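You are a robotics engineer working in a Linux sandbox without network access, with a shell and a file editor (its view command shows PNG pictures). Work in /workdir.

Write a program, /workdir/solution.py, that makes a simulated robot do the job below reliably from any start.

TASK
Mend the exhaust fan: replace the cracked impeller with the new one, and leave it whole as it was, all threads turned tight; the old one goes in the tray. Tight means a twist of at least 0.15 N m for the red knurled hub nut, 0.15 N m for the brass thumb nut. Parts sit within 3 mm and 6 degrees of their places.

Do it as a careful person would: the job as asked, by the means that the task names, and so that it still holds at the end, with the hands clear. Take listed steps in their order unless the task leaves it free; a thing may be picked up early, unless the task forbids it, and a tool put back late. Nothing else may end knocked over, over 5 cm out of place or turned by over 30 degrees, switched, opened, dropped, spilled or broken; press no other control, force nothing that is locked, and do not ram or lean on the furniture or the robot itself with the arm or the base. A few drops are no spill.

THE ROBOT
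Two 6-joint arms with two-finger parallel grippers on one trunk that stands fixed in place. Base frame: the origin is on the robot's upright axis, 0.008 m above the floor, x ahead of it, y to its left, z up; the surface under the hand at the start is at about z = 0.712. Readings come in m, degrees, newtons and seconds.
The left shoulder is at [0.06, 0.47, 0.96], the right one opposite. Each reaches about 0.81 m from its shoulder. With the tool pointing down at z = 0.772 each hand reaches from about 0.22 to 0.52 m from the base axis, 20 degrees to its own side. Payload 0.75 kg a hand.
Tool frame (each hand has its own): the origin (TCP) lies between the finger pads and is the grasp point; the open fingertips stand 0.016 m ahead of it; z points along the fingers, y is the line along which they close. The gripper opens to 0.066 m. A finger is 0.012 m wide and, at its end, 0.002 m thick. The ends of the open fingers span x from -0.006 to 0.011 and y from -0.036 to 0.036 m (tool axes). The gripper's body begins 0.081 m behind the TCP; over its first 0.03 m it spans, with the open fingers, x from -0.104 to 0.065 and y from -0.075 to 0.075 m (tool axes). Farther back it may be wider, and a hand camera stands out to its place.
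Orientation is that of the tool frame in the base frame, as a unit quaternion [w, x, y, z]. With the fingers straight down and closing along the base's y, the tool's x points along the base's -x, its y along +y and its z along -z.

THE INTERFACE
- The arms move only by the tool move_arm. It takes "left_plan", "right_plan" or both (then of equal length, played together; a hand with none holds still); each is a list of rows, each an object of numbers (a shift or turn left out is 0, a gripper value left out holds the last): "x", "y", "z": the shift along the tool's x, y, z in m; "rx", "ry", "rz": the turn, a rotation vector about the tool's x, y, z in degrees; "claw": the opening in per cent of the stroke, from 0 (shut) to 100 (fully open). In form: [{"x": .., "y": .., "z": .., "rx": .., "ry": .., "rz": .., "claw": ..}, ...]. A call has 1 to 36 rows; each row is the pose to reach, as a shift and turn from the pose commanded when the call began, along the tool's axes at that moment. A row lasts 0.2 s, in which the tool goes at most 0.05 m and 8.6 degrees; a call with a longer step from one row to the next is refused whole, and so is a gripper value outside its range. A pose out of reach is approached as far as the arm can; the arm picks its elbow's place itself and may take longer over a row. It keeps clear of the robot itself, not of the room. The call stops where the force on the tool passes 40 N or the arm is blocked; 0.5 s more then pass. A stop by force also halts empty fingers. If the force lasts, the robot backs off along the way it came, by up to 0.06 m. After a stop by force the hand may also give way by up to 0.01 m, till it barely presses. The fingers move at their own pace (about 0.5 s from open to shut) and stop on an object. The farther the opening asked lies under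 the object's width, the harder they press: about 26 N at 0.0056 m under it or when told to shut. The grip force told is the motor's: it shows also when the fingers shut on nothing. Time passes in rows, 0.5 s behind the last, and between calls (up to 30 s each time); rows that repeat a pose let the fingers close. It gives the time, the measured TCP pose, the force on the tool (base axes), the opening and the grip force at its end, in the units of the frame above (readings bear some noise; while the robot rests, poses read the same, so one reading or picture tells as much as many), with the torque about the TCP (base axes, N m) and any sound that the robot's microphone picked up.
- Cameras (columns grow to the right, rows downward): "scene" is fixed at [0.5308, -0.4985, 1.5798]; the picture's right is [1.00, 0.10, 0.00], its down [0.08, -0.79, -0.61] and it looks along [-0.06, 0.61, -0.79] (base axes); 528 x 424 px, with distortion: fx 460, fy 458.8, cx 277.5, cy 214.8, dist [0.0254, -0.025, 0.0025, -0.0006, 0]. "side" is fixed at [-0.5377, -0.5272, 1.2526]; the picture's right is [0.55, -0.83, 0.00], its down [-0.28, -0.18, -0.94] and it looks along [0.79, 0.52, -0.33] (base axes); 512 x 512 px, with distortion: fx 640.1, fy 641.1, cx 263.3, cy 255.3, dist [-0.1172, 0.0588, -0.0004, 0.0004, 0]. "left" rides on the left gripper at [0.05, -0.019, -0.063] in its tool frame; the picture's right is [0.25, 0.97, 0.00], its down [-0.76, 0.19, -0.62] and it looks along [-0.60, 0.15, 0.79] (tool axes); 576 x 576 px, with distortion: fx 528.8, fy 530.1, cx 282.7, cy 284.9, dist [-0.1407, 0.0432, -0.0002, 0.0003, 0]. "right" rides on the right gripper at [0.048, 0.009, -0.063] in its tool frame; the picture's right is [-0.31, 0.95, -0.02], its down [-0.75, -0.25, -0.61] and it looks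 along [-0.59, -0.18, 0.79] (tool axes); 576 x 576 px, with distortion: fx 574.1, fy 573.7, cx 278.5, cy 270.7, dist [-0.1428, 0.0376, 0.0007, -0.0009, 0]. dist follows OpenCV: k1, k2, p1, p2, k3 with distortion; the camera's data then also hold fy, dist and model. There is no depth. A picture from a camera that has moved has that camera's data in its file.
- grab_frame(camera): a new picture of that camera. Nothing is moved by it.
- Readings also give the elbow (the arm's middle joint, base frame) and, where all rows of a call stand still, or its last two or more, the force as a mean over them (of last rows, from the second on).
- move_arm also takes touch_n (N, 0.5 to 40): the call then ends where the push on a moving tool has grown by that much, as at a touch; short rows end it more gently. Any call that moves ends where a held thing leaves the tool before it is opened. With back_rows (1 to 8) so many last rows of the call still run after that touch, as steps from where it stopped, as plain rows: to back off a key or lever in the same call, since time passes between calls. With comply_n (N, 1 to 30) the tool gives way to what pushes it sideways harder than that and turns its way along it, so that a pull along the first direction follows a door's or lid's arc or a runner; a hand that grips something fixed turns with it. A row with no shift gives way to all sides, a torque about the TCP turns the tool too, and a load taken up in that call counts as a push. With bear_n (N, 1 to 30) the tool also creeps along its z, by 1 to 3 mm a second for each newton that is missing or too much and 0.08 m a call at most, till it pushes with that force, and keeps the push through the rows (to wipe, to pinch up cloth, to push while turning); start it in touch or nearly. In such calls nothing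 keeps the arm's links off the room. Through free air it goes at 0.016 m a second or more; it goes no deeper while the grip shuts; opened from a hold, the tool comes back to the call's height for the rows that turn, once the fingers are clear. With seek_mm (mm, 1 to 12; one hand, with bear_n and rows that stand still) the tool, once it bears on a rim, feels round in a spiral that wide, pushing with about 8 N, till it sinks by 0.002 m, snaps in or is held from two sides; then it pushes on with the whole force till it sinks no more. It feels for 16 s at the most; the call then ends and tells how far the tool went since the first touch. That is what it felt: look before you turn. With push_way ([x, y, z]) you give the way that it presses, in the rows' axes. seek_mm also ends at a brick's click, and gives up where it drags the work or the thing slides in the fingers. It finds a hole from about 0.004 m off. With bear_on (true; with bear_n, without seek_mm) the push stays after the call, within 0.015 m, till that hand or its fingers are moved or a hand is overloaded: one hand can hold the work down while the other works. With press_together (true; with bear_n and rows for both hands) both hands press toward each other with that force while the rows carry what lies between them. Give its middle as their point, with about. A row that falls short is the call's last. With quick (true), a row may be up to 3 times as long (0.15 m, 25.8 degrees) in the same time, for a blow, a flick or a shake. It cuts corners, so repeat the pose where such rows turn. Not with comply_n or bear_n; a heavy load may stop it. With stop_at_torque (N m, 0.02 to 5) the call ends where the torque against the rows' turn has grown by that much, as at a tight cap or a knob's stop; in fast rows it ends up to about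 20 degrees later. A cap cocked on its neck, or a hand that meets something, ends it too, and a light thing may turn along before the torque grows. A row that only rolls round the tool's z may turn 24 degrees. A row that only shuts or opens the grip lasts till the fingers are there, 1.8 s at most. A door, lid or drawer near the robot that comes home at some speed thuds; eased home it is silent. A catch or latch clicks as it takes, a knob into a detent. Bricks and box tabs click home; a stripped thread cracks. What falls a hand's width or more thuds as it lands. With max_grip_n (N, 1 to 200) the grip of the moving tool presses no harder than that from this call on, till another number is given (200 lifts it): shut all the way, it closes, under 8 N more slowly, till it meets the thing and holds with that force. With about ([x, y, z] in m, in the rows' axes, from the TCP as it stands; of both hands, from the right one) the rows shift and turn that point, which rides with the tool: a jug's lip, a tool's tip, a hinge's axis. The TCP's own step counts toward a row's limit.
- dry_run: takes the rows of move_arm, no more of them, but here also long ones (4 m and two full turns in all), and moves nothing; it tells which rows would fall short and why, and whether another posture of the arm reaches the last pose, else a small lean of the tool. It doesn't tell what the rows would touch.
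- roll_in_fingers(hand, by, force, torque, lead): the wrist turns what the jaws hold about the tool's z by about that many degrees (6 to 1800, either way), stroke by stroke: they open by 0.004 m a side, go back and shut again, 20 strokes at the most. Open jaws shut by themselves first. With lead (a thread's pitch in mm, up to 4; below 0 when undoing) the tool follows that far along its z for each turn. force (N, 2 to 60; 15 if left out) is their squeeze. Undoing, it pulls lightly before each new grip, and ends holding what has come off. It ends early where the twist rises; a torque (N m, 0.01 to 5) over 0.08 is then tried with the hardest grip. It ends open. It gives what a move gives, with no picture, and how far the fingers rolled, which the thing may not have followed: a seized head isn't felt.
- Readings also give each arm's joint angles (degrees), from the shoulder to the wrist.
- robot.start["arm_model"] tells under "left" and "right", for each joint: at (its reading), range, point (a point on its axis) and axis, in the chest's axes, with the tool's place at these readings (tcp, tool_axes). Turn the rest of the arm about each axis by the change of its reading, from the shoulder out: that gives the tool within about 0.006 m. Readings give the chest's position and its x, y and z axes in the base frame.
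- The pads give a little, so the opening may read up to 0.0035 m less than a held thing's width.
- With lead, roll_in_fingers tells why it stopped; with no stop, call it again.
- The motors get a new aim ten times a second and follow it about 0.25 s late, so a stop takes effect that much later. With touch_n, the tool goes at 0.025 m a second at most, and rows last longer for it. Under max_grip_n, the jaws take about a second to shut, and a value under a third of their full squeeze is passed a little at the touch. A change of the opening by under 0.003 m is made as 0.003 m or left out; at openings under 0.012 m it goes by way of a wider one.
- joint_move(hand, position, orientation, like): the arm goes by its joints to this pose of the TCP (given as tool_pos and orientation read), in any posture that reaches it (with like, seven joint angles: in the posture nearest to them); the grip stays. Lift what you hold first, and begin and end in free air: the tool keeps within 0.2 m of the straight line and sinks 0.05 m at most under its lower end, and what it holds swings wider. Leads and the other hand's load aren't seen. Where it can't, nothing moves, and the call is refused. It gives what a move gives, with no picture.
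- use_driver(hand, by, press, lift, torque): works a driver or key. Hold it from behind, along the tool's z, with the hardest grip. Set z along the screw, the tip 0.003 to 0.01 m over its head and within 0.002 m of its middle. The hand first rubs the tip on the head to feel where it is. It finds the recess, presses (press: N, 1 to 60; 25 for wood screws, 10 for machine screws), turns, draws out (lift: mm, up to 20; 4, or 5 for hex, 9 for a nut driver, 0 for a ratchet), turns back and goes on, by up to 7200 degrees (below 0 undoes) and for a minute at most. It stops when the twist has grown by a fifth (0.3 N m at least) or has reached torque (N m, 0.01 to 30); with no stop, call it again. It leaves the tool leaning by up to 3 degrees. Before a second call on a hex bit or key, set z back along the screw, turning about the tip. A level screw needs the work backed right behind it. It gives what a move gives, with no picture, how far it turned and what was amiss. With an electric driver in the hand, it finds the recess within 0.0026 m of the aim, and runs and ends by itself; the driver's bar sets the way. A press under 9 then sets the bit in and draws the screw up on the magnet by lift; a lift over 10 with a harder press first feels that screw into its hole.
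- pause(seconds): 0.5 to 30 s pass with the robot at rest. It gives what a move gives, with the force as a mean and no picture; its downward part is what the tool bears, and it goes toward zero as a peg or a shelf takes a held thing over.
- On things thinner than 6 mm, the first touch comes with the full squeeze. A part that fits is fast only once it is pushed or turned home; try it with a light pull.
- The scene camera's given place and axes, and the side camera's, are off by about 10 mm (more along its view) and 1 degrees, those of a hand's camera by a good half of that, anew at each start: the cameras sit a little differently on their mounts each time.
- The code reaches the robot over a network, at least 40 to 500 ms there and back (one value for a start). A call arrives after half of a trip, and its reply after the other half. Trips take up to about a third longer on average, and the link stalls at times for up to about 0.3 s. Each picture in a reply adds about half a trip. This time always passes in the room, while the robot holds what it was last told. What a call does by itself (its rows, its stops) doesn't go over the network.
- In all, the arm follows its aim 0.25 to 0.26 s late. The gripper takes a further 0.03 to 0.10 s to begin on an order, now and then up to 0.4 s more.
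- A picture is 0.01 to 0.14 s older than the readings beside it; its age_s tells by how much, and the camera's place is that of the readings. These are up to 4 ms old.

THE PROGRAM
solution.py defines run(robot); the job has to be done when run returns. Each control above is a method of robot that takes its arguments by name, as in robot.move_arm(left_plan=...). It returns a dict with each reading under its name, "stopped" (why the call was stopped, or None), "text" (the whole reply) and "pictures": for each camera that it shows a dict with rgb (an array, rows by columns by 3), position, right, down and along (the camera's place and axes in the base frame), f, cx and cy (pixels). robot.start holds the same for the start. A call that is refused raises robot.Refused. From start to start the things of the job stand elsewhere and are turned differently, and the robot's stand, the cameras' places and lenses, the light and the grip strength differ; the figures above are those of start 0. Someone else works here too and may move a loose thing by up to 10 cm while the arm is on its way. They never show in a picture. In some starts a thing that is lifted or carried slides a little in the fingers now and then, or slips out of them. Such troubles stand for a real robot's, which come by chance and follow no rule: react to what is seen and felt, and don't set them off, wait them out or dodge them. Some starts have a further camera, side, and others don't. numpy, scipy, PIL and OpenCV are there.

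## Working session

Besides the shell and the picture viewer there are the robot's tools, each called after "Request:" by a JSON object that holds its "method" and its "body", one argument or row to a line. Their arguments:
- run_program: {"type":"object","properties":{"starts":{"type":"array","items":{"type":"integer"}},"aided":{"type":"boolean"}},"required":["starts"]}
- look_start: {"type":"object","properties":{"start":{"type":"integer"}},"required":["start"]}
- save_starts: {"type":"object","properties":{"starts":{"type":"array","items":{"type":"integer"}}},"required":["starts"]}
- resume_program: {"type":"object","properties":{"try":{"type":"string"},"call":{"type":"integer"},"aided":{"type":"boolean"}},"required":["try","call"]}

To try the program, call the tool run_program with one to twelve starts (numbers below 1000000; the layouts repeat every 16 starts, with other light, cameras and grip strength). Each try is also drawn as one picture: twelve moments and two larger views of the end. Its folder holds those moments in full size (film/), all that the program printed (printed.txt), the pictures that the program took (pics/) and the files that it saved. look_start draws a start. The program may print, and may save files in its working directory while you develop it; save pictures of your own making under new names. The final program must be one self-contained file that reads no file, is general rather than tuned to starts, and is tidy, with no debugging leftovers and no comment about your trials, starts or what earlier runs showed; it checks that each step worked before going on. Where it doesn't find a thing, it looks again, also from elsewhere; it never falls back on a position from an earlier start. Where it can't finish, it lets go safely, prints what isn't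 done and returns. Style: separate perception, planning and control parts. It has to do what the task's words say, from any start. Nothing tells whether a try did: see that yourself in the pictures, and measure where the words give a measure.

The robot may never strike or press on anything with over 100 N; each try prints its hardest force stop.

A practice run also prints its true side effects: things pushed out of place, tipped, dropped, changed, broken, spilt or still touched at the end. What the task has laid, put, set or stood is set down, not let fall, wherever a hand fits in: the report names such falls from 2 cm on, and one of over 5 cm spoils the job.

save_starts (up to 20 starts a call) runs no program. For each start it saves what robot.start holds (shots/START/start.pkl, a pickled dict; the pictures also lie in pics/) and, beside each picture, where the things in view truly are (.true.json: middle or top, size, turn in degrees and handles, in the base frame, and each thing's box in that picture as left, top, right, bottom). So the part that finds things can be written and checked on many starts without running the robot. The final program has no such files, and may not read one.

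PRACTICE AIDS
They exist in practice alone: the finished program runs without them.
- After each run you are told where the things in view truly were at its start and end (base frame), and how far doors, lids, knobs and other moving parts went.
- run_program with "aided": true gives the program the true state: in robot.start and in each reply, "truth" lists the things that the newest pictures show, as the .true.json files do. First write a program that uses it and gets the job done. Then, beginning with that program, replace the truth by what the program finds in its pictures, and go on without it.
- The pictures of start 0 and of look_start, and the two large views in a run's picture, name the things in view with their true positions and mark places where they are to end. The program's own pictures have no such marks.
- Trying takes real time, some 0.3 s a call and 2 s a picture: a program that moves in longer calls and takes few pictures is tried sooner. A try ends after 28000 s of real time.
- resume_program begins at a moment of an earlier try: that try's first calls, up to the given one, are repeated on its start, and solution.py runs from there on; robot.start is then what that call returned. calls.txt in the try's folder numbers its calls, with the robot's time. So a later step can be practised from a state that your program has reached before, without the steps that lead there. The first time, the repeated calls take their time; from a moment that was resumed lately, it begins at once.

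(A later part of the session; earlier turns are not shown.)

```bash
cd /workdir && cat src/f_job.py
```

```text
# ======================================================================================
# The job: looking about
# ======================================================================================

TABLE_GUESS = 0.712
SCALE_GUESS = 0.96 * MM

# Places (x, y, heading in degrees) from which the left hand sees all that the arms reach.
SURVEY = [(0.42, 0.47, -20), (0.28, 0.45, 0), (0.30, 0.33, 40), (0.42, 0.22, 95),
          (0.52, 0.30, 80), (0.42, 0.32, 15), (0.40, 0.47, -90), (0.42, 0.27, -90),
          (0.36, 0.08, -115), (0.29, 0.06, -90), (0.27, 0.15, -45), (0.27, 0.2, 5)]


class Lost(Setback):
    """A thing is not where it was last seen."""

    def __init__(self, thing):
        super().__init__(f"the {thing.name} is not where it was")
        self.thing = thing


class Askew(Setback):
    """A part is still in the fingers, but not as it should be."""

    def __init__(self, part):
        super().__init__(f"the {part.name} sits askew in the fingers")


class Lookout:
    """Moves the hand cameras about, one at a time, and keeps track of where the things are."""

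    def __init__(self, robot):
        self.left, self.right = self.arms = Arm(robot, "left"), Arm(robot, "right")
        self.arm = self.left
        self.bench = self.floor = None

    @property
    def level(self):
        """The height at which a hand and its load pass over the things of the job."""
        return self.bench.table + 0.16

    def room(self, *besides):
        return Room(self.floor, self.bench.obstacles(*besides))

    def rest(self):
        goal = pointing_down(self.arm.chain.shoulder * (1, 0.9, 1) + (0.28, 0, 0.07))
        self.arm.travel(goal, goal[2, 3], None if self.arm.load else STROKE)

    def use(self, arm):
        """Lets an arm work while the other one keeps out of the way."""
        if arm is not self.arm:
            self.rest()
            self.arm = arm

    # ---- the first look round

    def survey(self):
        """Finds the fan, calibrates the left arm on it, and finds the rest and the free table."""
        for arm in (self.right, self.left):
            self.arm = arm
            arm.anchor()
            self.rest()
        poses = [pointing_down((x, y, arm.pose[2, 3]), yaw * DEG) for x, y, yaw in SURVEY]
        self.find_fingers(poses)
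        shots = [self.shot_from(pose) for pose in poses]
        self.bench = bench = self.find_fan(shots)
        views = [arm.placed(*shot) for shot in shots]
        self.floor = Floor(views, bench.table)
        self.floor.add_under(bench.fan)
        for thing in (bench.new, bench.tray):
            fit = most_agreed([fit for view in views for fit in bench.scan(view, thing)[:1]])
            if fit is None:
                raise Setback(f"the {thing.name} is not in sight")
            thing.pose = fit.pose
            self.floor.add_under(thing)

    def shot_from(self, pose):
        self.arm.move(self.arm.chain.within_reach(pose), opening=STROKE)
        return self.arm.photograph(), self.arm.joints, self.arm.opening

    def find_fingers(self, poses):
        """Finds how the camera sits on the hand, against a ground that sets off the fingers."""
        arm, fits = self.arm, []
        for pose in poses:
            arm.move(arm.chain.within_reach(pose), opening=40 * MM)
            fits.append(find_mount(arm.photograph(), arm.mount, arm.opening))
            if fits[-1].share > 0.92:
                break
        if best_of(fits).share < 0.5:
            raise Setback("the camera does not show the fingers")
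        arm.mount = best_of(fits).pose

    def find_fan(self, shots):
        """Finds the fan and its size, and with these the errors of the arm's readings."""
        arm, mount, draft = self.arm, self.arm.mount, Bench(SCALE_GUESS)
        shape, sightings = draft.assembly(), []
        for first in sorted(shots, key=lambda shot: shot[0].camera[1, 2]):
            fit = best_of(search(arm.placed(*first), shape, upright((0.4, 0.1, TABLE_GUESS)), 0.4,
                                 np.pi, 4 * DEG, 20 * MM))
            if fit.share > 0.68 and fit.count > 250:
                break
        else:
            raise Setback("the fan is not in sight")
        bearing = arm.chain.bearing(fit.pose[:3, 3])
        fan = levelled(draft.fan.turned_like(fit.pose, bearing))
        rolled = [self.shot_from(pointing_down(fan[:3, 3] + 0.23 * UP, bearing + yaw * DEG))
                  for yaw in (-125, 0, 125)]
        for shot in [first] + rolled + [shot for shot in shots if shot is not first]:
            sighting = sight(arm.placed(*shot), shot[1], shape, fan, len(sightings) < 4)
            if sighting:
                sightings.append(sighting)
                arm.chain, arm.mount, size, fan, _ = calibrate(arm.nominal, mount, sightings, fan,
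                                                               known=False)
        if len(sightings) < 4:
            raise Setback("the fan is not seen well enough")
        bench = Bench(SCALE_GUESS * size)
        bench.note(bench.fan, fan)
        bench.table = fan[2, 3]
        return bench

    def calibrate_right_arm(self):
        self.use(self.right)
        arm, fan, sightings = self.arm, self.bench.fan.pose, []
        poses = [vantage(arm.chain, fan[:3, 3], height, swing * DEG)
                 for height, swing in ((0.3, -25), (0.3, 20), (0.22, 0))]
        self.find_fingers(poses)
        mount = arm.mount
        for pose in poses:
            shot = self.shot_from(pose)
            sighting = sight(arm.placed(*shot), arm.joints, self.bench.assembly(), fan, True)
            if sighting:
                sightings.append(sighting)
                arm.chain, arm.mount, *_ = calibrate(arm.nominal, mount, sightings, fan, known=True)
        self.use(self.left)
        if not sightings:
            raise Lost(self.bench.fan)

    # ---- keeping track

    def see(self, thing, doubt, view=None, yaw_doubt=None, height_doubt=2.5 * MM):
        """Corrects the pose of a thing that should be within about `doubt` of where it was."""
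        yaw_doubt = yaw_doubt or (doubt / 0.1 if thing.period_at(thing.pose) else 1e-4)
        level = tilt_of(thing.pose) < 6 * DEG
        covariance = spread(doubt, (0.5 if level else 2) * DEG, yaw_doubt, min(doubt, height_doubt))
        fit = locate(view or self.arm.look(), self.bench.shape_of(thing),
                     levelled(thing.pose) if level else thing.pose, covariance, 4)
        if fit.share < 0.52 or fit.count < 10:
            raise Lost(thing)
        self.bench.note(thing, fit.pose)

    def look_past_load(self):
        """A picture of the scene; it also shows how the load sits in the fingers."""
        arm, part, view = self.arm, self.arm.load, self.arm.look()
        if not arm.holding:
            raise Setback(f"the {part.name} has left the fingers")
        pose = arm.pose @ arm.hold
        for doubt, angle in ((1.5 * MM, 2 * DEG), (5 * MM, 10 * DEG)):
            covariance = spread(doubt, angle, angle if part.period_at(pose) else 1e-4)
            fit = locate(view, part.shape, pose, covariance, 4)
            if fit.share > (0.55 if doubt < 2 * MM else 0.5):
                arm.hold = inverse(arm.pose) @ fit.pose
                return view.without(part.shape.hulls, fit.pose)
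        raise Askew(part)

    def look_at(self, target, height, swing=0.0):
        """A view of a place, from no lower than what stands round it allows."""
        if self.arm.chain.stretch(target) > WRIST_REACH + 0.1:
            self.use(min(self.arms, key=lambda arm: arm.chain.stretch(target)))
        pose = vantage(self.arm.chain, target, height, swing)
        lift = max(self.room().overlaps(pose, STROKE).max() + 25 * MM, 0)
        self.arm.travel(shifted(pose, lift * UP), self.level, STROKE)
        return self.arm.look()

    def find(self, thing):
        """Looks for a thing round where it was last seen, and then all over the table."""
        bench, last = self.bench, np.r_[thing.pose[:2, 3], self.bench.table]
        if thing in bench.parts and self.finds_on_pin(thing):
            return
        aims = [(last, swing * DEG) for swing in (0, 70, -70)]
        for target, swing in aims + [(place, 0) for place in self.floor.samples(last)]:
            fits = bench.scan(self.look_at(target, 0.22, swing), thing)
            fit = next((fit for fit in fits if self.floor.bears(fit.pose)), None)
            if fit and self.confirms(thing, fit.pose[:3, 3]):
                return
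        raise Lost(thing)

    def confirms(self, thing, position):
        """Takes a closer look at a place, and notes the thing if it is there."""
        view = self.look_at(position, 0.07 + 1.4 * thing.shape.radius)
        fits = self.bench.scan(view, thing, position)
        if fits:
            self.bench.note(thing, thing.turned_like(fits[0].pose, yaw_of(thing.pose)))
        return bool(fits)

    def finds_on_pin(self, part):
        """Looks whether a part that was last near its pin sits on it, at any height."""
        bench = self.bench
        part.on_pin = False
        if distance(part.pose, bench.above_seat(part, 0)) > 25 * MM:
            return False
        view = self.look_at(bench.above_seat(part, 0)[:3, 3], 0.11)
        self.see(bench.fan, 4 * MM, view.without(part.shape.hulls, part.pose))
        turns = part in (bench.old, bench.new)
        covariance = spread(1.2 * MM, 2 * DEG, part.period / 5 if turns else 1e-4, part.travel / 4)
        fit = locate(view, part.shape, bench.above_seat(part, part.travel / 2), covariance, 4)
        if fit.share > 0.6:
            if turns:
                part.seat = upright(part.seat[:3, 3], yaw_of(fit.pose) - yaw_of(bench.fan.pose))
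            part.on_pin, part.pose, part.rise = True, fit.pose, bench.offset(part, fit.pose)[1]
        return part.on_pin


# ======================================================================================
# The job: handling loose parts
# ======================================================================================

LIGHT_GRIP, CARRYING_GRIP, FULL_GRIP = 9, 20, 200


class Handler(Lookout):
    """Takes parts, carries them and sets them down."""

    def heading_for(self, arm, part, pose):
        """From where to hold a part so that, at its pin, the camera sees much of the fan."""
        bench, bearing = self.bench, arm.chain.bearing(pose[:3, 3])
        if part is bench.guard:
            return yaw_of(part.turned_like(pose, bearing))
        if part.period:
            x, y = arm.mount[:2, 3]
            return bearing + wrap(yaw_of(pose) + np.arctan2(y, x) - bearing, part.period)
        if not part.pitch or distance(pose, bench.above_seat(part, 0)) > 10 * MM:
            return bearing
        if part is bench.hub_nut:
            return bearing + 150 * DEG
        x, y = (bench.fan.pose - pose)[:2, 3]
        return bearing + np.clip(wrap(np.arctan2(y, x) - bearing), -150 * DEG, 150 * DEG)

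    def choose_grip(self, part, arm, limit, place):
        """Heading and lean for an arm to take a part and bring it to a place, if any; or None."""
        first = self.heading_for(arm, part, part.pose)
        for _, *grip in cheapest(grips(arm.chain, self.room(part), part, first, limit, place)):
            self.use(arm)
            if arm.reaches(grasp(part, part.pose, *grip)):
                return grip
        return None

    def approach(self, part, heading, lean=0.0):
        """Brings the open fingers round a part, looking at it on the way."""
        arm = self.arm
        goal = grasp(part, part.pose, heading, lean) @ pose_of(-65 * MM * UP)
        arm.travel(goal, self.level, part.width + FINGER_PLAY)
        self.see(self.bench.fan if part.on_pin else part, 5 * MM)
        for back, doubt in ((28 * MM, 2.5 * MM), (0, 1.5 * MM)):
            arm.move(grasp(part, part.pose, heading, lean) @ pose_of(-back * UP), stride=SLOW)
            self.see(part, doubt)

    def take(self, part, heading, lean=0.0):
        arm = self.arm
        arm.settle(grasp(part, part.pose, heading, lean))
        arm.grip(CARRYING_GRIP)
        arm.load, arm.hold = part, inverse(arm.pose) @ part.pose
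        arm.hold[1, 3] = 0
        if not arm.holding:
            raise Setback(f"the fingers missed the {part.name}")

    def pick_up(self, part, heading, lean):
        self.approach(part, heading, lean)
        self.take(part, heading, lean)
        self.arm.move(shifted(self.arm.pose, 14 * MM * UP), stride=SLOW)

    def bring(self, goal):
        """Takes the load to a pose of the hand, no higher than what it passes demands."""
        arm, floor = self.arm, self.floor
        relief = floor.relief(self.bench.obstacles(arm.load), 22 * MM)
        points = np.r_[hand_points(), carry(arm.hold, arm.load.shape.corners)]
        way = [arm.chain.forward(joints)[0]
               for joints in [arm.joints] + arm.chain.straight_path(arm.joints, goal, 15 * MM)]
        level = max(hand[2, 3] - floor.headroom(relief, carry(hand, points)) for hand in way)
        arm.travel(goal, min(level + 16 * MM, self.level))

    def lower(self, hand):
        """Lowers the hand toward a pose until its load is borne; gives how far short it ends."""
        arm = self.arm
        stages = np.arange(8 * MM, (arm.pose - hand)[2, 3] - 8 * MM, 12 * MM)
        for height in np.r_[stages[::-1], -4 * MM, -8 * MM, -12 * MM]:
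            arm.move(shifted(hand, height * UP), stride=CREEP, free=False)
            short = (arm.pose - hand)[2, 3]
            if short - height > (7 if height > 0 else 2.5) * MM:
                break
        return short

    def let_go(self):
        arm = self.arm
        arm.load.pose = arm.pose @ arm.hold
        arm.press(0)
        arm.open(arm.load.width + FINGER_PLAY)
        arm.load = None

    def set_down(self, place):
        """Stands the load at a place, as upright as the wrist allows, and sees how it lies."""
        arm, part = self.arm, self.arm.load
        options = cheapest(landings(arm.chain, self.room(part), part, arm.hold, levelled(place)))
        pose = next((pose for _, pose in options if arm.reaches(arm.hand_for(pose))), None)
        if pose is None:
            raise Setback(f"there is no way to set the {part.name} down")
        self.bring(shifted(arm.hand_for(pose), 12 * MM * UP))
        with suppress(Askew):
            self.look_past_load()
        self.lower(arm.hand_for(pose))
        self.let_go()
        arm.move(arm.pose @ pose_of(-35 * MM * UP), stride=SLOW)
        if tilt_of(pose) < 5 * DEG:
            self.see(part, 3 * MM)
        elif not self.confirms(part, place[:3, 3]):
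            raise Lost(part)

    def place_for(self, part, *arms):
        place = open_place(self.floor, self.bench, part, {arm.chain for arm in arms})
        if place is None:
            raise Setback(f"there is no room for the {part.name}")
        return place

    def carry_over(self, part, grip, place):
        """Moves a part to a place on the table or in the tray."""
        if self.bench.in_tray(place):
< truncated lines 326-346 >
...====================================
# The job: working on the fan
# ======================================================================================

LIGHT_PRESS, FIRM_PRESS = 2 * MM, 4.5 * MM
TIGHT = 0.15


class Fitter(Handler):
    """Takes parts off the fan and puts them on, with the left hand."""

    def heading_at_pin(self, part):
        return self.heading_for(self.arm, part, self.bench.above_seat(part, 0))

    def slide_fan(self, goal, tolerance):
        """Slides the whole fan over the table by the guard's knob."""
        self.use(self.left)
        arm, fan, guard = self.arm, self.bench.fan, self.bench.guard
        for _ in range(3):
            if distance(fan.pose, goal) < tolerance and abs(gap(fan.pose, goal)[5]) < 20 * DEG:
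                return
            heading = self.heading_at_pin(guard)
            self.approach(guard, heading)
            arm.settle(grasp(guard, guard.pose, heading))
            arm.grip(FULL_GRIP)
            start = upright(np.r_[fan.pose[:2, 3], goal[2, 3]], yaw_of(fan.pose))
            arm.move(shifted(goal @ inverse(start) @ arm.pose, 1.5 * MM * UP), stride=CREEP,
                     free=False)
            x, y, turned = *(arm.pose - guard.pose)[:2, 3], gap(start, goal)[5]
            self.bench.note(fan, nudged(fan.pose, np.r_[x, y, 0, 0, 0, turned / 2]))
            arm.open(guard.width + 20 * MM)
            arm.move(shifted(arm.pose, 65 * MM * UP), stride=SLOW)
            self.see(fan, 5 * MM, yaw_doubt=6 * DEG + abs(turned) / 5)
        raise Setback("the fan does not slide where it should")

    # ---- nuts

    @contextmanager
    def leaning_on(self, nut, force, depth):
        """Grips a nut and leans on it, so that the fan does not turn along with it."""
        self.arm.grip(force)
        self.arm.press(depth)
        yield
        self.arm.press(0)
        self.arm.open(nut.width + 12 * MM)

    def wind_back(self, nut, sense):
        """Rolls the open fingers round a nut to the start of a stroke, and sees how high it is."""
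        arm, bench = self.arm, self.bench
        sunk = (grasp(nut, nut.pose, 0) - arm.pose)[2, 3]
        if sunk > 2 * MM:
            arm.move(shifted(arm.pose, sunk * UP), stride=SLOW)
        arm.roll_to(-sense * ROLL_LIMIT)
        self.see(nut, 1.5 * MM)
        x, y, nut.rise = (nut.pose - bench.above_seat(nut, 0))[:3, 3]
        bench.note(bench.fan, shifted(bench.fan.pose, (x, y, 0)))
        arm.settle(grasp(nut, nut.pose, yaw_of(arm.pose)), 1.2 * MM)
        return nut.rise

    def unscrew(self, nut):
        """Turns a nut off, stroke by stroke, until it climbs no more, and notes how far."""
        arm, rises = self.arm, [self.wind_back(nut, -1)]
        with self.leaning_on(nut, FULL_GRIP, FIRM_PRESS):
            arm.roll(-35 * DEG)
        while len(rises) < 3 or rises[-1] - rises[-3] > 0.9 * nut.pitch:
            arm.grip(LIGHT_GRIP)
            arm.roll_to(-ROLL_LIMIT, nut.pitch)
            arm.open(nut.width + 12 * MM)
            rises.append(self.wind_back(nut, -1))
        seated = rises[0] if rises[0] < 1.5 * MM else 0
        nut.thread = np.mean(rises[-2:]) - seated
        if nut.thread < 2.5 * nut.pitch:
            raise Setback(f"the {nut.name} does not come loose")

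    def draws_in(self, nut):
        """Turns a held nut on, as far as the wrist goes; tells whether the thread drew it down."""
        arm = self.arm
        arm.press(FIRM_PRESS)
        start, height, nut.on_pin = arm.joints[5], arm.pose[2, 3], True
        arm.roll_to(ROLL_LIMIT, nut.pitch)
        if height - arm.pose[2, 3] > 0.55 * nut.pitch:
            nut.engaged = nut.pitch * (start - arm.joints[5]) / (2 * np.pi)
        else:
            arm.roll_to(-start, nut.pitch)
            nut.on_pin = False
        return nut.on_pin

    def runs_down(self, nut):
        """Turns a nut on lightly to about half a turn short of its seat; tells whether it ran."""
        rises = [self.wind_back(nut, +1)]
        while (left := nut.thread - nut.engaged - 0.6 * MM) > 0.25 * nut.pitch:
            stroke = min(2 * np.pi * left / nut.pitch, 2 * ROLL_LIMIT)
            with self.leaning_on(nut, LIGHT_GRIP, LIGHT_PRESS):
                self.arm.roll_to(stroke - ROLL_LIMIT, nut.pitch)
            rises.append(self.wind_back(nut, +1))
            nut.engaged += rises[-2] - rises[-1]
            if left < nut.pitch or len(rises) > 2 and rises[-3] - nut.rise < 0.6 * nut.pitch:
                break
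        return nut.rise < 3.5 * MM

    def tightens(self, nut):
        """Turns a nut home in small steps; tells whether the wrist felt it get tight."""
        arm = self.arm
        for _ in range(5):
            twists = np.zeros(2)
            with self.leaning_on(nut, FULL_GRIP, FIRM_PRESS):
                while (np.sort(twists)[-2] < 1.85 * TIGHT and sum(twists > TIGHT) < 10
                       and arm.joints[5] > 4 * DEG - ROLL_LIMIT):
                    arm.roll((3 if twists[-1] > 0.8 * TIGHT else 10) * DEG, nut.pitch)
                    twists = np.r_[twists, arm.twist]
            if (twist := np.sort(twists)[-2]) > 1.6 * TIGHT:
                print(f"The {nut.name} is tightened with {twist:.2f} N m.")
                return True
            self.wind_back(nut, +1)
        return False

    # ---- off the pins and onto them

    def offset_from_seat(self, doubt, height_doubt=0.3 * MM, yaw_doubt=0.25 * DEG):
        """How far the load is beside its pin and above its seat, both seen in one picture."""
        arm, bench = self.arm, self.bench
        self.see(bench.fan, doubt, self.look_past_load(), yaw_doubt, height_doubt)
        return bench.offset(arm.load, arm.pose @ arm.hold)

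    def unscrewing(self, hand):
        """The hand's pose, turned back a little if it holds a nut, lest the thread catch."""
        return hand @ upright((0, 0, 0), -12 * DEG * bool(self.arm.load.pitch))

    def pull_off(self, part):
        """Undoes a part and draws it off its pin, making sure that the fan stays down."""
        arm, heading = self.arm, self.heading_at_pin(part)
        self.approach(part, arm.chain.bearing(part.pose[:3, 3]) if part.pitch else heading)
        if part.pitch:
            self.unscrew(part)
        self.take(part, yaw_of(arm.pose))
        if part.pitch:
            arm.roll_to(wrap(arm.chain.bearing(part.pose[:3, 3]) - heading))
        start, lift = arm.pose, 14 * MM
        goal = self.unscrewing(start)
        part.on_pin = False
        while part.rise < part.travel + 3 * MM:
            goal, rise = shifted(goal, lift * UP), part.rise
            arm.move(goal, stride=CREEP, free=False)
            with suppress(Lost):
                rise = self.offset_from_seat(2.5 * MM, 2.5 * MM, 1.5 * DEG)[1]
            if rise < part.rise + 4 * MM:
                arm.move(shifted(start, -2 * MM * UP), stride=CREEP, free=False)
                part.on_pin = True
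                raise Lost(part)
            part.rise, lift = rise, part.travel - rise + 12 * MM

    def over_pin(self, rise):
        """The hand's pose with its load at a height above the seat."""
        arm, part = self.arm, self.arm.load
        pose = self.bench.above_seat(part, rise)
        yaw = yaw_of(pose) + self.heading_at_pin(part) - yaw_of(arm.hand_for(pose))
        return arm.hand_for(part.turned_like(pose, yaw))

    def thread_on(self, part):
        """Lines up the held part with its pin, feels for it, and lets the part go on it."""
        arm = self.arm
        self.bring(self.over_pin(part.travel + 20 * MM))
        self.offset_from_seat(4 * MM, 1.2 * MM, 1 * DEG)
        for attempt in range(8):
            arm.move(self.unscrewing(self.over_pin(part.travel + 9 * MM)), stride=SLOW,
                     free=not attempt)
            self.offset_from_seat(2 * MM)
            if part.pitch and not arm.runs_true:
                raise Askew(part)
            aside = np.r_[0.4 * MM * around(2.4 * attempt), 0, 0, 0.15 * DEG * (-1) ** attempt]
            if self.enters(part, nudged(self.over_pin(part.travel), np.sqrt(attempt) * aside)):
                part.on_pin = True
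                self.let_go()
                return
            arm.press(-3 * MM)
        raise Setback(f"the {part.name} does not go on its pin")

    def enters(self, part, on_top):
        """Sets the load on the top of its pin and on down; tells whether it went."""
        arm = self.arm
        arm.touch_down(on_top, 3 * MM, abs(part.holes).max())
        part.engaged = 0.0
        play = min(part.travel - part.thread, 5 * MM)
        if play > 2 * MM:
            arm.move(shifted(on_top, -play * UP), stride=CREEP, free=False)
        beside, part.rise = self.offset_from_seat(1.5 * MM)
        sunk = part.travel - part.rise > 1.5 * MM + beside
        if part.pitch:
            return beside < 1.6 * MM and self.draws_in(part) or sunk
        if not sunk or self.lower(self.over_pin(0)) > 12 * MM:
            return False
        part.rise = 0.0
        return len(part.holes) == 1 or self.offset_from_seat(1.5 * MM)[1] < part.travel / 2

    def sits_home(self, part):
        arm, bench = self.arm, self.bench
        above = shifted(arm.pose, 40 * MM * UP)
        arm.move(above, pointing_down(above[:3, 3], self.heading_at_pin(part)), stride=SLOW)
        view = arm.look()
        self.see(part, 2.5 * MM, view)
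        pose = part.pose
        with suppress(Lost):
            self.see(bench.fan, 2.5 * MM, view.without(part.shape.hulls, pose), 2 * DEG, 1.2 * MM)
        rise = (pose - bench.above_seat(part, 0))[2, 3]
        part.rise = 0.0 if rise < 2.5 * MM else rise
        return not part.rise

    def remove(self, part):
        """Takes a part off the fan and parks it on the table."""
        self.use(self.left)
        bench = self.bench
        if part is bench.old and part.on_pin:
            self.find(part)
        if part.on_pin:
            places = plan_parking(self.floor, self.arm.chain, bench, bench.fan.pose)
            place = places[part] if places else self.place_for(part, self.arm)
            self.pull_off(part)
            self.set_down(place)
        elif distance(part.pose, bench.fan.pose) < 60 * MM + part.shape.radius:
            place = self.place_for(part, self.left)
            self.carry_over(part, self.make_ready(part, self.left, np.inf, place), place)

    def fit(self, part):
        """Puts a part on its pin and makes sure that it sits home, and tight if it is a nut."""
        if part.on_pin:
            self.use(self.left)
            self.approach(part, self.heading_at_pin(part))
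            part.engaged = part.thread - self.bench.offset(part, part.pose)[1]
        else:
            self.pick_up(part, *self.make_ready(part, self.left, (2 if part.pitch else 20) * DEG))
            self.thread_on(part)
        fast = not part.pitch or self.runs_down(part) and self.tightens(part)
        if not (self.sits_home(part) and fast):
            self.pull_off(part)
            raise Setback(f"the {part.name} does not go home")


# ======================================================================================
# The job: its steps
# ======================================================================================

TRIES = 6


class Job(Fitter):
    """The steps of the repair, and what to do when one of them goes wrong."""

    def __init__(self, robot):
        super().__init__(robot)
        self.home = None
        self.missing = []

    def steps(self):
        yield "find the things", self.survey
        bench = self.bench
        yield "get the right hand's bearings", self.calibrate_right_arm
        yield "bring the fan within reach", self.draw_near
        for part in bench.fasteners + [bench.old]:
            yield f"take off the {part.name}", partial(self.remove, part)
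            if part is bench.guard:
                yield "see how the blades stand", self.note_blades
        yield "fit the new impeller", partial(self.fit, bench.new)
        yield "lay the cracked impeller in the tray", self.discard_old
        for part in reversed(bench.fasteners):
            yield f"fit the {part.name}", partial(self.fit, part)
        yield "slide the fan back", partial(self.slide_fan, self.home, 20 * MM)

    def draw_near(self):
        if self.home is None:
            self.home = self.bench.fan.pose
        self.slide_fan(workplace(self.left.chain, self.bench), 6 * MM)

    def note_blades(self):
        """Notes how the old impeller is turned; the new one will be fitted alike."""
        self.find(self.bench.old)
        self.bench.new.seat = self.bench.old.seat

    def discard_old(self):
        bench, old, tray = self.bench, self.bench.old, self.bench.tray
        if not bench.in_tray(old.pose) or tilt_of(old.pose) > 6 * DEG:
            arm = self.left if gets_to(self.left.chain, old, tray.pose, 21 * DEG) else self.right
            self.carry_over(old, self.make_ready(old, arm, LEAN_LIMIT, tray.pose), tray.pose)
        self.find(tray)
        if not bench.in_tray(old.pose):
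            raise Lost(old)

    def attempt(self, step):
        """Does a step; after a setback it sorts things out and starts the step again."""
        for earlier in range(TRIES):
            try:
                if earlier:
                    self.withdraw()
                while self.missing:
                    self.find(self.missing[-1])
                    self.missing.pop()
                step()
                return True
            except Setback as setback:
                print(f"Setback: {setback}.")
                if isinstance(setback, Lost):
                    self.miss(setback.thing)
        self.missing.clear()
        return False

    def miss(self, thing):
        if thing not in self.missing:
            self.missing.append(thing)

    def withdraw(self):
        """Frees the hand and lifts it; a load is left on its pin or set down on the table."""
        arm, part = self.arm, self.arm.load
        if part and not arm.holding:
            self.miss(part)
        if part and (part.on_pin or not arm.holding):
            self.let_go()
        if not arm.load:
            arm.open(max(arm.opening, 44 * MM))
        if self.bench:
            arm.travel(shifted(arm.pose, max(self.level - arm.pose[2, 3], 0) * UP), self.level)
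        arm.anchor()
        if arm.load:
            self.set_down(self.place_for(part, arm))

    def finish(self):
        """Takes the hands away, with nothing in them."""
        for _ in range(TRIES):
            with suppress(Setback):
                self.withdraw()
                self.rest()
                return


def run(robot):
    job = Job(robot)
    steps = job.steps()
    for name, step in steps:
        if not job.attempt(step):
            later = [name for name, _ in steps] if job.bench else ["the whole repair"]
            print("Not done:", "; ".join([name] + later))
            break
    else:
        print("The fan is mended.")
    job.finish()
```

```bash
cd /workdir && sed -n 320,350p src/f_job.py; cat src/d_planning.py
```

```text
            raise Setback(f"there is no room for the {part.name}")
        return place

    def carry_over(self, part, grip, place):
        """Moves a part to a place on the table or in the tray."""
        if self.bench.in_tray(place):
            arm = self.arm
            self.find(self.bench.tray)
            self.use(arm)
            place = shifted(self.bench.tray.pose, TRAY_FLOOR * MM * UP)
        self.pick_up(part, *grip)
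        self.set_down(place)

    def make_ready(self, part, arm, limit, goal=None):
        """Rights a part or passes it on until the arm can take it within a limit of slant."""
        for _ in range(6):
            if grip := self.choose_grip(part, arm, limit, goal):
                return grip
            for helper in sorted(self.arms, key=lambda helper: helper is not arm):
                place = self.place_for(part, helper, arm)
                if grip := self.choose_grip(part, helper, np.inf, place):
                    self.carry_over(part, grip, place)
                    break
        raise Setback(f"the {part.name} cannot be taken as it lies")


# ======================================================================================
# The job: working on the fan
# ======================================================================================

LIGHT_PRESS, FIRM_PRESS = 2 * MM, 4.5 * MM
# ======================================================================================
# Planning
# ======================================================================================

HAND_LENGTH = 0.2
WRIST_REACH = 0.588
TRUNK_FRONT = 0.25
CLUTTER = 0.14
ROLL_LIMIT = 166 * DEG
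LEAN_LIMIT = 36 * DEG
FINGER_PLAY = 14 * MM


class Kinematics:
    """One arm's chain of six joints, given at the joint angles `home`."""

    def __init__(self, home, points, axes, tool):
        self.home, self.points, self.axes, self.tool = home, points, axes, tool
        self.shoulder = points[1]

    def corrected(self, offsets, shift):
        """The chain whose joints stand off their readings, and whose foot is shifted."""
        return Kinematics(self.home - offsets, self.points + shift, self.axes,
                          shifted(self.tool, shift))

    def forward(self, joints):
        """The tool's pose and its Jacobian."""
        pose, points, axes = np.eye(4), [], []
        for angle, point, axis in zip(joints - self.home, self.points, self.axes):
            points.append(carry(pose, point))
            axes.append(pose[:3, :3] @ axis)
            rotation = turn(axis * angle)
            pose = pose @ pose_of(point - rotation @ point, rotation)
        pose = pose @ self.tool
        return pose, np.c_[np.cross(axes, pose[:3, 3] - np.array(points)), axes].T

    def solve(self, pose, joints):
        """The joint angles for a pose, starting from nearby ones."""
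        for _ in range(40):
            reached, jacobian = self.forward(joints)
            step = np.linalg.solve(jacobian.T @ jacobian + 1e-6 * np.eye(6),
                                   jacobian.T @ gap(reached, pose))
            joints = joints + step / max(1, abs(step).max() / 0.3)
            if abs(step).max() < 1e-4:
                break
        return joints

    def swung(self, joints, drop):
        """The joint angles after the shoulder alone has lowered the hand by `drop`."""
        return joints - np.eye(6)[1] * drop / self.forward(joints)[1][2, 1]

    def slack(self, joints):
        """Middle and half width of the band in which a joint's aim may lie without moving it."""
        pose = self.forward(joints)[0]
        reach = self.stretch(pose[:3, 3] - 0.6 * HAND_LENGTH * pose[:3, 2])
        middle = np.array([0, 0.1 - 3.2 * reach, -0.2, 0, 0, 0])
        half = np.array([0.13, 0.55 + reach, 0.33, 0.15, 0.22, 0.2])
        return middle * DEG, half * DEG

    def bearing(self, position):
        x, y = (position - self.shoulder)[:2]
        return np.arctan2(y, x)

    def stretch(self, position):
        return np.linalg.norm((position - self.shoulder)[:2])

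    def spare_reach(self, pose):
        wrist = pose[:3, 3] - HAND_LENGTH * pose[:3, 2]
        return WRIST_REACH - np.linalg.norm(wrist - self.shoulder)

    def within_reach(self, pose):
        """The pose, drawn toward the shoulder as far as the arm's length demands."""
        for _ in range(4):
            outward = around(self.bearing(pose[:3, 3]))
            pose = shifted(pose, min(self.spare_reach(pose), 0) * outward)
        return pose

    def straight_path(self, joints, goal, stride):
        """Joint angles along a straight line; the hand rolls the way that its range allows."""
        start, limit = self.forward(joints)[0], 1.03 * ROLL_LIMIT
        roll = np.clip(wrap(self.solve(goal, joints)[5]), -limit, limit) - joints[5]
        whole = gap(start, goal @ upright((0, 0, 0), roll))
        angle = np.linalg.norm(whole[3:] - roll * start[:3, 2])
        count = int(np.ceil(max(np.linalg.norm(whole[:3]) / stride, angle / (6.5 * DEG), 1)))
        path = []
        for share in np.arange(1, count + 1) / count:
            pose = nudged(start, share * whole) @ upright((0, 0, 0), -share * roll)
            joints = self.solve(pose, joints)
            path.append(joints)
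        return path


def vantage(chain, target, height, swing=0.0):
    """A pose of the hand from which its camera sees the target and what is round it."""
    heading = chain.bearing(target) + swing
    position = target + height * (UP - 0.6 * around(heading))
    position[:2] = np.clip(position[:2], (TRUNK_FRONT, -0.5), (np.inf, 0.5))
    position = chain.within_reach(pointing_down(position))[:3, 3]
    x, y, _ = target - position + 0.02 * around(heading)
    return pointing_down(position, np.arctan2(y, x))


def grasp(part, pose, heading, lean=0.0):
    """The hand's pose to hold a part, the fingers leaning toward the heading.

    A nut is held on the axis that the hand rolls about, other parts in the middle of the pads.
    """
    pads = np.array([(0.4 if part.pitch else 2) * MM, 0, FINGER_TIP - 5 * MM])
    middle = carry(pose, (part.tips + 5 * MM) * UP) + 4 * MM * abs(np.sin(lean)) * UP
    return pointing_down(middle, heading) @ pose_of(rotation=turn((0, -lean, 0))) @ pose_of(-pads)


def slant_of(hold):
    """How far the fingers have to lean for a part that is held this way to stand upright."""
    return np.arctan2(-hold[0, 2], -hold[2, 2])


def gets_to(chain, part, place, slant):
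    """Whether the arm is long enough to stand a part that it holds at a slant at a place."""
    lean = min(max(slant, -0.8 * slant), LEAN_LIMIT)
    return chain.spare_reach(grasp(part, place, chain.bearing(place[:3, 3]), lean)) > 10 * MM


def headings(chain, pose, first, step):
    """The headings, in steps from the first, to which the wrist rolls at a pose, with costs."""
    bearing = chain.bearing(pose[:3, 3])
    rolls = wrap(first - bearing + step * np.arange(round(2 * np.pi / step)))
    return [(bearing + roll, 0.05 * abs(roll)) for roll in rolls if abs(roll) < 155 * DEG]


def grips(chain, room, part, first, limit, place):
    """Yields cost, heading and lean of the ways to take a part with a slant within the limit.

    With a place, only those with which the arm can set the part down there.
    """
    x, y, _ = part.pose[:3, 2]
    steps = (np.arctan2(y, x), np.pi) if on_edge(part.pose) else (first, part.period or 30 * DEG)
    for (heading, cost), lean in product(headings(chain, part.pose, *steps),
                                         ladder(LEAN_LIMIT, 3 * DEG)):
        hand = grasp(part, part.pose, heading, lean)
        slant = slant_of(inverse(hand) @ part.pose)
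        if abs(slant) < limit and (place is None or gets_to(chain, part, place, slant)):
            yield cost + abs(slant) + room.cost(chain, hand, part), heading, lean


def landings(chain, room, part, hold, place):
    """Yields the cost and the part's pose for the ways to set a held part down at a place."""
    slant = slant_of(hold)
    for lean in np.r_[np.clip(slant, -LEAN_LIMIT, LEAN_LIMIT), ladder(LEAN_LIMIT, 6 * DEG)]:
        hand = place[:3, :3] @ (turn((0, lean - slant, 0)) @ hold[:3, :3]).T
        oblong = part.period == np.pi
        steps = (yaw_of(hand), np.pi) if oblong else (chain.bearing(place[:3, 3]), 30 * DEG)
        for heading, cost in headings(chain, place, *steps):
            rotation = turn(UP * (heading - yaw_of(hand))) @ hand @ hold[:3, :3]
            pose = part.shape.laid(place[:3, 3], rotation)
            yield cost + 2 * abs(lean - slant) + room.cost(chain, pose @ inverse(hold), part), pose


def cheapest(options):
    """The feasible ones of options that begin with their cost, cheapest first."""
    return sorted((option for option in options if np.isfinite(option[0])),
                  key=lambda option: option[0])[:60]


def workplace(chain, bench):
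    """The fan's pose nearest to its present one where the hand stands upright on each nut."""
    inward = -around(chain.bearing(bench.far_nut.pose[:3, 3]))
    lacking = -chain.spare_reach(grasp(bench.far_nut, bench.far_nut.pose, 0))
    return shifted(bench.fan.pose, inward * (lacking + 16 * MM if lacking > -6 * MM else 0))


class Floor:
    """A map of the table top: where it is known to be, and where there is room on it."""

    CELL = 4.5 * MM

    def __init__(self, views, height):
        x, y = np.meshgrid(np.arange(0.12, 0.8, self.CELL / 3),
                           np.arange(-0.45, 0.85, self.CELL / 3), indexing="ij")
        points = np.stack([x, y, np.full_like(x, height)], -1)
        self.points = points[::3, ::3]
        bare = np.uint8(bare_table(views, points)[::3, ::3])
        for operation in (cv2.MORPH_OPEN, cv2.MORPH_CLOSE):
            bare = cv2.morphologyEx(bare, operation, self.disc(18 * MM))
        self.table = bare

    def disc(self, radius):
        return disc(radius / self.CELL)

    def cells(self, points):
        return np.int32(np.round((points - self.points[0, 0])[:, 1::-1] / self.CELL))

    def footprint(self, shape, pose, margin):
        mask = np.zeros_like(self.table)
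        for hull in shape.hulls:
            cv2.fillConvexPoly(mask, cv2.convexHull(self.cells(carry(pose, hull))), 1)
        return cv2.dilate(mask, self.disc(margin))

    def add_under(self, thing):
        self.table |= self.footprint(thing.shape, thing.pose, 35 * MM)

    def distances(self, position):
        return np.linalg.norm((self.points - position)[..., :2], axis=-1)

    @cached_property
    def low(self):
        """Where nothing tall and unknown stands; the robot's own side of the table is open."""
        table = cv2.morphologyEx(self.table, cv2.MORPH_CLOSE, self.disc(35 * MM))
        in_front = (table.cumsum(0) == 0) & table.any(0)
        return table | in_front & (self.points[..., 0] < 0.36)

    def roomy(self):
        """Where the hand keeps clear of all that may be tall."""
        return cv2.erode(self.low, self.disc(0.1)) > 0

    def bears(self, pose):
        """Whether a thing in that pose would lie on or near the open table."""
        return self.distances(pose[:3, 3])[self.table > 0].min() < 40 * MM

    def samples(self, near):
        """Places spread over the table, the nearest to a position first."""
        wide = cv2.dilate(self.table, self.disc(30 * MM))[14::28, 14::28] > 0
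        return sorted(self.points[14::28, 14::28][wide], key=lambda at: np.linalg.norm(at - near))

    def relief(self, taken, margin, clutter=CLUTTER):
        """The heights to keep above, with a margin round each (shape, pose) taken."""
        heights = np.float32(self.points[..., 2] + clutter * (1 - self.low))
        hulls = [carry(pose, hull) for shape, pose in taken for hull in shape.hulls]
        for hull in sorted(hulls, key=lambda hull: hull[:, 2].max()):
            cv2.fillConvexPoly(heights, cv2.convexHull(self.cells(hull)), hull[:, 2].max())
        return cv2.dilate(heights, self.disc(margin))

    def headroom(self, relief, points):
        columns, rows = np.clip(self.cells(points), 0, np.array(relief.shape[::-1]) - 1).T
        return (points[:, 2] - relief[rows, columns]).min()

    def spot(self, shape, yaws, taken, costs, margin):
        """Cost and pose of the best place for a shape, clear of each (shape, pose) taken."""
        free = cv2.erode(self.table, self.disc(22 * MM))
        for other, pose in taken:
            free &= 1 - self.footprint(other, pose, 0)
        half, options = round(0.15 / self.CELL), []
        for yaw in yaws:
            own = self.footprint(shape, upright(self.points[half, half], yaw), margin)
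            fitting = np.where(cv2.erode(free, own[:2 * half + 1, :2 * half + 1]), costs, np.inf)
            cell = np.unravel_index(fitting.argmin(), fitting.shape)
            options.append((fitting[cell], upright(self.points[cell], yaw)))
        return min(options, key=lambda option: option[0])


class Room:
    """Judges how well a hand keeps clear of the known things, and of where others may stand."""

    def __init__(self, floor, obstacles):
        self.floor = floor
        self.known = floor.relief(obstacles, floor.CELL, clutter=0)
        self.unknown = floor.relief([], floor.CELL)

    def overlaps(self, hand, opening):
        """How deep the hand dips into either, on its way in along the fingers."""
        backs = np.outer((0, 30 * MM, 60 * MM), UP)
        body, fingers = (carry(hand, np.concatenate([points - back for back in backs]))
                         for points in (hand_points(), np.concatenate(finger_hulls(opening))))
        return -np.array([self.floor.headroom(self.known, np.r_[body, fingers]),
                          self.floor.headroom(self.unknown, body)])

    def cost(self, chain, hand, part):
        if chain.spare_reach(hand) < 4 * MM:
            return np.inf
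        known, unknown = self.overlaps(hand, part.width + FINGER_PLAY).clip(0)
        if known > 10 * MM or unknown > 78 * MM:
            return np.inf
        return (known / 0.02) ** 2 + (unknown / 0.1) ** 3


def spot_for(floor, part, taken, costs, margin):
    """Cost and pose of the best place for a part; an impeller may be turned any way there."""
    if part.period == np.pi:
        return floor.spot(part.shape, np.arange(-90, 31, 30) * DEG, taken, costs, margin)
    return floor.spot(solid(part.shape.radius, 0, 0), [0], taken, costs, margin)


def plan_parking(floor, chain, bench, fan_pose):
    """A place for each part that is on the fan, as far apart as the room allows; else None."""
    from_shoulder = floor.distances(chain.shoulder)
    from_fan = floor.distances(fan_pose[:3, 3])
    handy = (floor.roomy() & (floor.points[..., 0] > TRUNK_FRONT + 0.04)
             & (from_shoulder < WRIST_REACH - 0.025) & (from_fan > 0.13))
    stretch = np.where(handy, 0.5 * abs(from_shoulder - 0.4), np.inf)
    order = (bench.guard, bench.old, bench.near_nut, bench.far_nut, bench.hub_nut, bench.collar)
    for margin in np.array([34, 28, 22, 16, 10]) * MM:
        taken = [(thing.shape, thing.pose) for thing in bench.standing()]
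        taken += [(bench.fan.shape, fan_pose), (solid(0.11, 0, 0), bench.new.pose)]
        places = {}
        for part in (part for part in order if part.on_pin):
            large = bool(part.period)
            costs = stretch + abs(from_fan - (0.32 if large else 0))
            cost, places[part] = spot_for(floor, part, taken, costs, margin / (2 if large else 1))
            if np.isinf(cost):
                break
            taken.append((part.shape.repeated(6 if part is bench.old else 1), places[part]))
        else:
            return places
    return None


def open_place(floor, bench, part, chains):
    """An open place for a part within easy reach of these arms; the empty tray may serve."""
    reach = np.max([floor.distances(chain.shoulder) for chain in chains], 0)
    costs = ((reach - 0.35) / 0.25) ** 4
    options = []
    if len(chains) > 1 and not bench.in_tray(bench.old.pose) and part is not bench.guard:
        cell = floor.distances(bench.tray.pose[:3, 3]).argmin()
        options.append((costs.flat[cell] + 0.1, bench.tray.pose))
    costs = np.where(floor.points[..., 0] > TRUNK_FRONT, costs + 0.1 * ~floor.roomy(), np.inf)
    for margin in np.array([9, 25, 45, 70, 100]) * MM:
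        if part.shape.radius + margin < 0.14:
            cost, place = spot_for(floor, part, bench.obstacles(part), costs, margin)
            options.append((cost - 2 * margin, place))
    return next((place for _, place in cheapest(options)), None)
```

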